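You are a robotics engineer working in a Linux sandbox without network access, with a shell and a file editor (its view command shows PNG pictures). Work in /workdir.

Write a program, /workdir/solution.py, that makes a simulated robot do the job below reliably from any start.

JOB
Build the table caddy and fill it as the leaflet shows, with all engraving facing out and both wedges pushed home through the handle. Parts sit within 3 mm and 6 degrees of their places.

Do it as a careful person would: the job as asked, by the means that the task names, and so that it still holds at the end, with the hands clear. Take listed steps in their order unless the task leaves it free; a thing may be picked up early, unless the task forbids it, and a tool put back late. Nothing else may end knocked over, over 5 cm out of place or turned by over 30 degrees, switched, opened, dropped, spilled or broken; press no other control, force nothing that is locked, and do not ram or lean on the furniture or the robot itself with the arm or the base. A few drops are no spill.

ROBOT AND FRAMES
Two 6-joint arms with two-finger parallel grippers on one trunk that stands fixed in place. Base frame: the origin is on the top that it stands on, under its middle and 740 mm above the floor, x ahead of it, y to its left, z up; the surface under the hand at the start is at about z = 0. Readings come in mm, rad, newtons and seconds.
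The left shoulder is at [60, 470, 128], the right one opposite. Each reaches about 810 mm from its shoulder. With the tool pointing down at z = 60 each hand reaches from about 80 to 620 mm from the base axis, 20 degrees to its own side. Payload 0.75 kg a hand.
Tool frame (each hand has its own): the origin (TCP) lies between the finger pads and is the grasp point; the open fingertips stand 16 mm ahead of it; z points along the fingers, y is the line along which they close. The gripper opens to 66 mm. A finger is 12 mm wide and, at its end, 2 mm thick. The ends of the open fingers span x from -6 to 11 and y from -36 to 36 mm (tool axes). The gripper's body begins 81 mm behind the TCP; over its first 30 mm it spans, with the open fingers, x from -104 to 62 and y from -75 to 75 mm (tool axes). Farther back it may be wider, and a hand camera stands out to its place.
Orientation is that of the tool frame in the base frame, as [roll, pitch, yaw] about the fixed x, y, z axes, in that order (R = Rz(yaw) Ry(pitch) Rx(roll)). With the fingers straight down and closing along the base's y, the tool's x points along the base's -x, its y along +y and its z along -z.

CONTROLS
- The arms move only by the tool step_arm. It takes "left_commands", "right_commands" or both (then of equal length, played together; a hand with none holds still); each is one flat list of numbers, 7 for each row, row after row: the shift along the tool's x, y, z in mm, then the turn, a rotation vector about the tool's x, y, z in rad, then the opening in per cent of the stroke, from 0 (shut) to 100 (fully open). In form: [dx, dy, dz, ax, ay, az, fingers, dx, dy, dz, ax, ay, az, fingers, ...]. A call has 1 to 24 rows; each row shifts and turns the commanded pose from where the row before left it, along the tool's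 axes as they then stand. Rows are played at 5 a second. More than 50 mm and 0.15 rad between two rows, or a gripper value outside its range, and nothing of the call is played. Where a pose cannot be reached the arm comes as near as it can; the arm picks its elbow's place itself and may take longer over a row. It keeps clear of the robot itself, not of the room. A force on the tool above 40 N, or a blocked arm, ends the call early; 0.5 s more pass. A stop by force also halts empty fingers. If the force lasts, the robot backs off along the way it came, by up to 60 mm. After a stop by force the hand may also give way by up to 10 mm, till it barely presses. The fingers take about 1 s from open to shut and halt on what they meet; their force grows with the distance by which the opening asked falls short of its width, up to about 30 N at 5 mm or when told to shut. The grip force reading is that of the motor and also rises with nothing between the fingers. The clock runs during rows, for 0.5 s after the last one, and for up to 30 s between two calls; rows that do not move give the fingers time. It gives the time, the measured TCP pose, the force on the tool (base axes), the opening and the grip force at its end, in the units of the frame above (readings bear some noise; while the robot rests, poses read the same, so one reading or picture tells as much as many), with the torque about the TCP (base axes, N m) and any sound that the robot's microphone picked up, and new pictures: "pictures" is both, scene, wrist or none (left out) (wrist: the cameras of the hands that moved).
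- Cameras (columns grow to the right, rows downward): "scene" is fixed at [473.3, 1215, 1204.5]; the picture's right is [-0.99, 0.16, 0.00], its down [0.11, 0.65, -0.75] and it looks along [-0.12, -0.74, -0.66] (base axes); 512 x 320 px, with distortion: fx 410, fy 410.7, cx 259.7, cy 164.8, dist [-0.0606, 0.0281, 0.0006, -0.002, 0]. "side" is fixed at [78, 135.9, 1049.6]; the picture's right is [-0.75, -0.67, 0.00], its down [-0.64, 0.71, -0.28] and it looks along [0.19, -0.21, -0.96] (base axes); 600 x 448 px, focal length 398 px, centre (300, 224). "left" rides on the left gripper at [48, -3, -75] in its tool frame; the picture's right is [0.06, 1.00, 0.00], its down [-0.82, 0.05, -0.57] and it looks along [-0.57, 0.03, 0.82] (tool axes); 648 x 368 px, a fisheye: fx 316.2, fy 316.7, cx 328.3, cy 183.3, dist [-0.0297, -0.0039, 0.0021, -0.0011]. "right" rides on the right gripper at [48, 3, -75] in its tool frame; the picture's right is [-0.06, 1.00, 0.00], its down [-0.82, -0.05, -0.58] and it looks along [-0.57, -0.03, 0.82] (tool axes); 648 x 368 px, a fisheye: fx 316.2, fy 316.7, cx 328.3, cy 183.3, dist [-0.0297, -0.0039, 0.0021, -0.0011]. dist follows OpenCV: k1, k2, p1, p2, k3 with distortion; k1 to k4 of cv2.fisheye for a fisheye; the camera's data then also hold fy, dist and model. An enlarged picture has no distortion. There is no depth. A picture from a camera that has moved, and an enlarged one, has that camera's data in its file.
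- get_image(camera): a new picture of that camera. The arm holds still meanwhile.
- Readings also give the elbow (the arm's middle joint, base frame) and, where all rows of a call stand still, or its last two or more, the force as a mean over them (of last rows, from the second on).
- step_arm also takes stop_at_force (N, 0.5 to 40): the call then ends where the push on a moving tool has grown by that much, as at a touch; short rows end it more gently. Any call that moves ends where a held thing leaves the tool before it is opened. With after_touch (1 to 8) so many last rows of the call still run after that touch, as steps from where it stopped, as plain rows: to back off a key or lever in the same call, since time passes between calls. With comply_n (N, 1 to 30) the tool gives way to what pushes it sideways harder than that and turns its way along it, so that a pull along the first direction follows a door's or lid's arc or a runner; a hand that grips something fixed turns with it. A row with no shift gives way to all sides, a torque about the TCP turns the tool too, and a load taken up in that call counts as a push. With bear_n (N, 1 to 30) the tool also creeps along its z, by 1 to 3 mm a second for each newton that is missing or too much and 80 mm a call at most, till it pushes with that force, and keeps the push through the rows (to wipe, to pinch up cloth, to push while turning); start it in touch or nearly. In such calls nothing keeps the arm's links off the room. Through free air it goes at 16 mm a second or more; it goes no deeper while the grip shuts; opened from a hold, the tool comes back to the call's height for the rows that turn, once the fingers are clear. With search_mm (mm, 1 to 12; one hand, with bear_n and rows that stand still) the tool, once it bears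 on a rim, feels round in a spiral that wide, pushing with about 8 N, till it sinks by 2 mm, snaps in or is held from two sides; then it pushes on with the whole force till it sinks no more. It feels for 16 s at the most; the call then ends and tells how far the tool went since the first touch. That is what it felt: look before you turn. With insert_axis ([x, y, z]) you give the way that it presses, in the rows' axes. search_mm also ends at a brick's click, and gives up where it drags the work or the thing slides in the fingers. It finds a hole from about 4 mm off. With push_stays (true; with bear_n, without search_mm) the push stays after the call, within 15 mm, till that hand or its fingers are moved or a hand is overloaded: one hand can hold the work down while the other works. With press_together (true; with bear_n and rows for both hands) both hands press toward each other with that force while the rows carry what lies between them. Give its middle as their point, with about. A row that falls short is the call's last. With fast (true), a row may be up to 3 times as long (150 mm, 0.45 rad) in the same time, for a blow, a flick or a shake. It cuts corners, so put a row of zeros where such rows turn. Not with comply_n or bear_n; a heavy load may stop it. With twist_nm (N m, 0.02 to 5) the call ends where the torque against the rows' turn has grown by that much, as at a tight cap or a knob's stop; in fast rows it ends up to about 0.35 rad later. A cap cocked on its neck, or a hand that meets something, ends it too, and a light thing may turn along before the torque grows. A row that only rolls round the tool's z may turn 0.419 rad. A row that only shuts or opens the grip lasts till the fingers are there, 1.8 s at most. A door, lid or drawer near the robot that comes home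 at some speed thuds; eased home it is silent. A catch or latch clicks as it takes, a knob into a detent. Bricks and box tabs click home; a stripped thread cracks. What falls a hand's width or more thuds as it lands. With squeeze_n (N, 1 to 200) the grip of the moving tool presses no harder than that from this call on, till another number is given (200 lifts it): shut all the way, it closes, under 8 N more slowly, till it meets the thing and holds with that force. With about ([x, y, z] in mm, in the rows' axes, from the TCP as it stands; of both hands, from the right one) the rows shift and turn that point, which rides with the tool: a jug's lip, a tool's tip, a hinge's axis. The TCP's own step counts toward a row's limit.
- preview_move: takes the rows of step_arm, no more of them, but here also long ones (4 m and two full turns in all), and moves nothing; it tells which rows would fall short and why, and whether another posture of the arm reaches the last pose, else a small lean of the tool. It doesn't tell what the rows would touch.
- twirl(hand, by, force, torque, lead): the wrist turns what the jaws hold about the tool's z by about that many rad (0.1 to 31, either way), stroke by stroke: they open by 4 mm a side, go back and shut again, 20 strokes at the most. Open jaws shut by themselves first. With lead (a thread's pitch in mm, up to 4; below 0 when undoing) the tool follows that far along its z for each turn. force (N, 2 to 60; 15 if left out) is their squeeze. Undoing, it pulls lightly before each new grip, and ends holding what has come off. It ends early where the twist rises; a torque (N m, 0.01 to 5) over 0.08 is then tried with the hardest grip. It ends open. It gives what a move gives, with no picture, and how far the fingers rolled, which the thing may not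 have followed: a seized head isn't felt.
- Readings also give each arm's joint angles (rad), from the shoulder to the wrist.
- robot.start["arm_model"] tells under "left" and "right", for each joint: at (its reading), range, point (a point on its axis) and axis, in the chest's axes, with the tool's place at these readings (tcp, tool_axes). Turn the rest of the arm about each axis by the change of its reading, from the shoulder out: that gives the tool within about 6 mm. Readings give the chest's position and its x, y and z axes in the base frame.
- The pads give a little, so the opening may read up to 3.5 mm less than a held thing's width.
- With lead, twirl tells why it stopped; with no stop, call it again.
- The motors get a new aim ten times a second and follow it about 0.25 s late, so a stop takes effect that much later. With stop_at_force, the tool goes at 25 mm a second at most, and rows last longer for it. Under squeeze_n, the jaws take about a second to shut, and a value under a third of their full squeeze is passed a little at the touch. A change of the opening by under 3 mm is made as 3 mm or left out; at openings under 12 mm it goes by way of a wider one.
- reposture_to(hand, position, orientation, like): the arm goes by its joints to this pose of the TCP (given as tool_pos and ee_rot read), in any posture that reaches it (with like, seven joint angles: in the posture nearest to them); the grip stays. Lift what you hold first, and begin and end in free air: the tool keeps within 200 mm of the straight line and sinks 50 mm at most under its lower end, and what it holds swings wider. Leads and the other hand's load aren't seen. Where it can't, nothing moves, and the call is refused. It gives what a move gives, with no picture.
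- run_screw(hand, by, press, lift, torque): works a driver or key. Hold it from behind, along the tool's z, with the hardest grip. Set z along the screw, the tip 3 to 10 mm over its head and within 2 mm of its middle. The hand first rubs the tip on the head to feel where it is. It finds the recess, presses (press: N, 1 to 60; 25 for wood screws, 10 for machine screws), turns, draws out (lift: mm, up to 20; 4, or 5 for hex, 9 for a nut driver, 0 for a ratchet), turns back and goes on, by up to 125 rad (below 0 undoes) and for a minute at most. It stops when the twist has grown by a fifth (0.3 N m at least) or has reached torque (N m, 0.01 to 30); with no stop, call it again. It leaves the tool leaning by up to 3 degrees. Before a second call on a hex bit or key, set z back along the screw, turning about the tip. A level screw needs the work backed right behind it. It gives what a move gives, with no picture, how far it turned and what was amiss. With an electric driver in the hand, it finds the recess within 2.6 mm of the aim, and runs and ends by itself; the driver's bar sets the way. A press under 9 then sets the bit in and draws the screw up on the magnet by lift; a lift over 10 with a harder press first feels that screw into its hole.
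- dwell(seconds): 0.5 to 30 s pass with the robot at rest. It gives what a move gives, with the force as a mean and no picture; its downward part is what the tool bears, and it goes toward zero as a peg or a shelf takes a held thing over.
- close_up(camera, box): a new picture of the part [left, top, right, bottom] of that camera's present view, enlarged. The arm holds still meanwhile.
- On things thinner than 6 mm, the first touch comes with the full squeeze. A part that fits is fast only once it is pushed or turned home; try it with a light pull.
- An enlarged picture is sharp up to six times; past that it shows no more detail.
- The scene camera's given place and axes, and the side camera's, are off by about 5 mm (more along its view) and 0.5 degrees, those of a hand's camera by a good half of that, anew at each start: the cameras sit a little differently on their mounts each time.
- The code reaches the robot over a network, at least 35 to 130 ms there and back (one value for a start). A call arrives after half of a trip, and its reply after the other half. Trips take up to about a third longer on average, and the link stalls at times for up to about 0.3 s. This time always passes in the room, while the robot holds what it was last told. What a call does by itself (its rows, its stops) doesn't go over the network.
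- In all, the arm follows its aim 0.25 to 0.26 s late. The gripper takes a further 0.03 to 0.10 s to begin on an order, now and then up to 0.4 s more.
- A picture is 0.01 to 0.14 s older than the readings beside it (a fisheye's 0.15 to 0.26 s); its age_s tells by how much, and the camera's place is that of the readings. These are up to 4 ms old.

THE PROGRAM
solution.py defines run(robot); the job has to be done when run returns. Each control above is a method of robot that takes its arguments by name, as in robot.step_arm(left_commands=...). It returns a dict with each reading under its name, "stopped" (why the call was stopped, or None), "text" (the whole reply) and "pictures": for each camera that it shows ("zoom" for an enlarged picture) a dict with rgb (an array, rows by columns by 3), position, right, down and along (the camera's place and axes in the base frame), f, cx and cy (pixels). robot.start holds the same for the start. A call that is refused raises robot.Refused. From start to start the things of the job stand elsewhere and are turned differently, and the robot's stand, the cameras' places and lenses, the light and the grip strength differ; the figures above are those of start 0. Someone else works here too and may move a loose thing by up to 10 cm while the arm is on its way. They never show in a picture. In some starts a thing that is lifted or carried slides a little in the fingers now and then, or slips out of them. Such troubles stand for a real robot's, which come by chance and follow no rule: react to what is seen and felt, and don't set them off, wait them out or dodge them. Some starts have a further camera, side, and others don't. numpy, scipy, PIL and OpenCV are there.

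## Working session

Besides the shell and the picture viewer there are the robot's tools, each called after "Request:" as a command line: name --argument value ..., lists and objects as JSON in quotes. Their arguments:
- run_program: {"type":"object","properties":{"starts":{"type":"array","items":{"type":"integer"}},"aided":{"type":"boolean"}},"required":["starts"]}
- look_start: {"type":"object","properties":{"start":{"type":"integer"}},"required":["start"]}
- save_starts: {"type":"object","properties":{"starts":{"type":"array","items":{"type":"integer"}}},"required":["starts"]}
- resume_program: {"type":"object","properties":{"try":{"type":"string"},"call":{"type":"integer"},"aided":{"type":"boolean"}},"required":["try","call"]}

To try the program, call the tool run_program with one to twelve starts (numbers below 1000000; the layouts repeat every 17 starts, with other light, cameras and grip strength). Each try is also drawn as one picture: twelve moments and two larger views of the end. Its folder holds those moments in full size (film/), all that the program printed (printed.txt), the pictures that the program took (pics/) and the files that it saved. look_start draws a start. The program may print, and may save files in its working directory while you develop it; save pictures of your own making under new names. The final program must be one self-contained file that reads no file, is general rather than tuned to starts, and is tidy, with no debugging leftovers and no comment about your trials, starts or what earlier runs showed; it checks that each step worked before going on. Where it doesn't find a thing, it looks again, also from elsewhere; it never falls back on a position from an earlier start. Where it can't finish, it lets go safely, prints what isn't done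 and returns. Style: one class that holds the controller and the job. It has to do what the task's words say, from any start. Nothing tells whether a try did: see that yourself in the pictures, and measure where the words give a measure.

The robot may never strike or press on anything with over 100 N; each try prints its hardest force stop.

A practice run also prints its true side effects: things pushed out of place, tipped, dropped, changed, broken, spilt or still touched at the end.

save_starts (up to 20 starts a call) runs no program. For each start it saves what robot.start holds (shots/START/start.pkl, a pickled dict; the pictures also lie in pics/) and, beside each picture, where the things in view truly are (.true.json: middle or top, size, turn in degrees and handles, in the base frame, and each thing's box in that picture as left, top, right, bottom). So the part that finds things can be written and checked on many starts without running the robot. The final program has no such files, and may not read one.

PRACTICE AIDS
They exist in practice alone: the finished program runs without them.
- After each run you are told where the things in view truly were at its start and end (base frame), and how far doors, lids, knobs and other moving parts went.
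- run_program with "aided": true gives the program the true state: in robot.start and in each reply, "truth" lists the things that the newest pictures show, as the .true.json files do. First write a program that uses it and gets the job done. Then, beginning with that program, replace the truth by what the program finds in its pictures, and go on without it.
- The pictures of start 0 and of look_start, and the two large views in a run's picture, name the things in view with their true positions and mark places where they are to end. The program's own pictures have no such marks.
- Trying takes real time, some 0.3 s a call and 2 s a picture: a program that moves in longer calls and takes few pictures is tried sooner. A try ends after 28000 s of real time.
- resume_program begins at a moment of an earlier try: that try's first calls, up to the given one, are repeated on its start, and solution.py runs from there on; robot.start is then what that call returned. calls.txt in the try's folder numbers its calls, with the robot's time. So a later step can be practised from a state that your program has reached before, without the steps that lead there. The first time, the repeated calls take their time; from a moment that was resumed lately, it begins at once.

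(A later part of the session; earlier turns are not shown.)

View /tmp/sheet167.png

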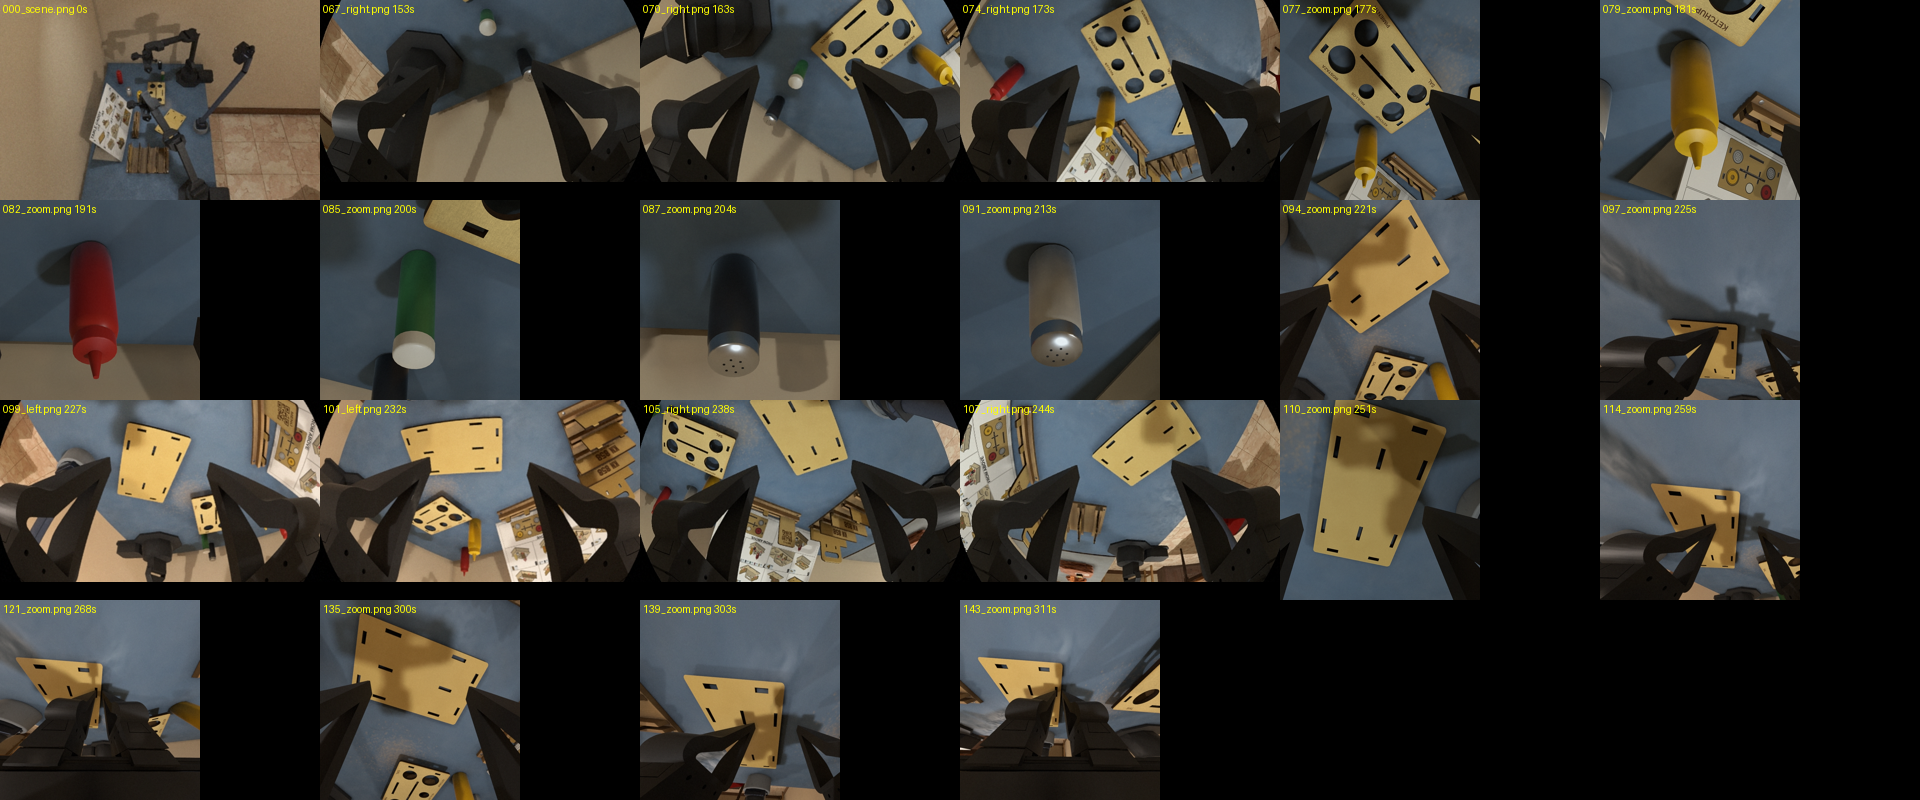

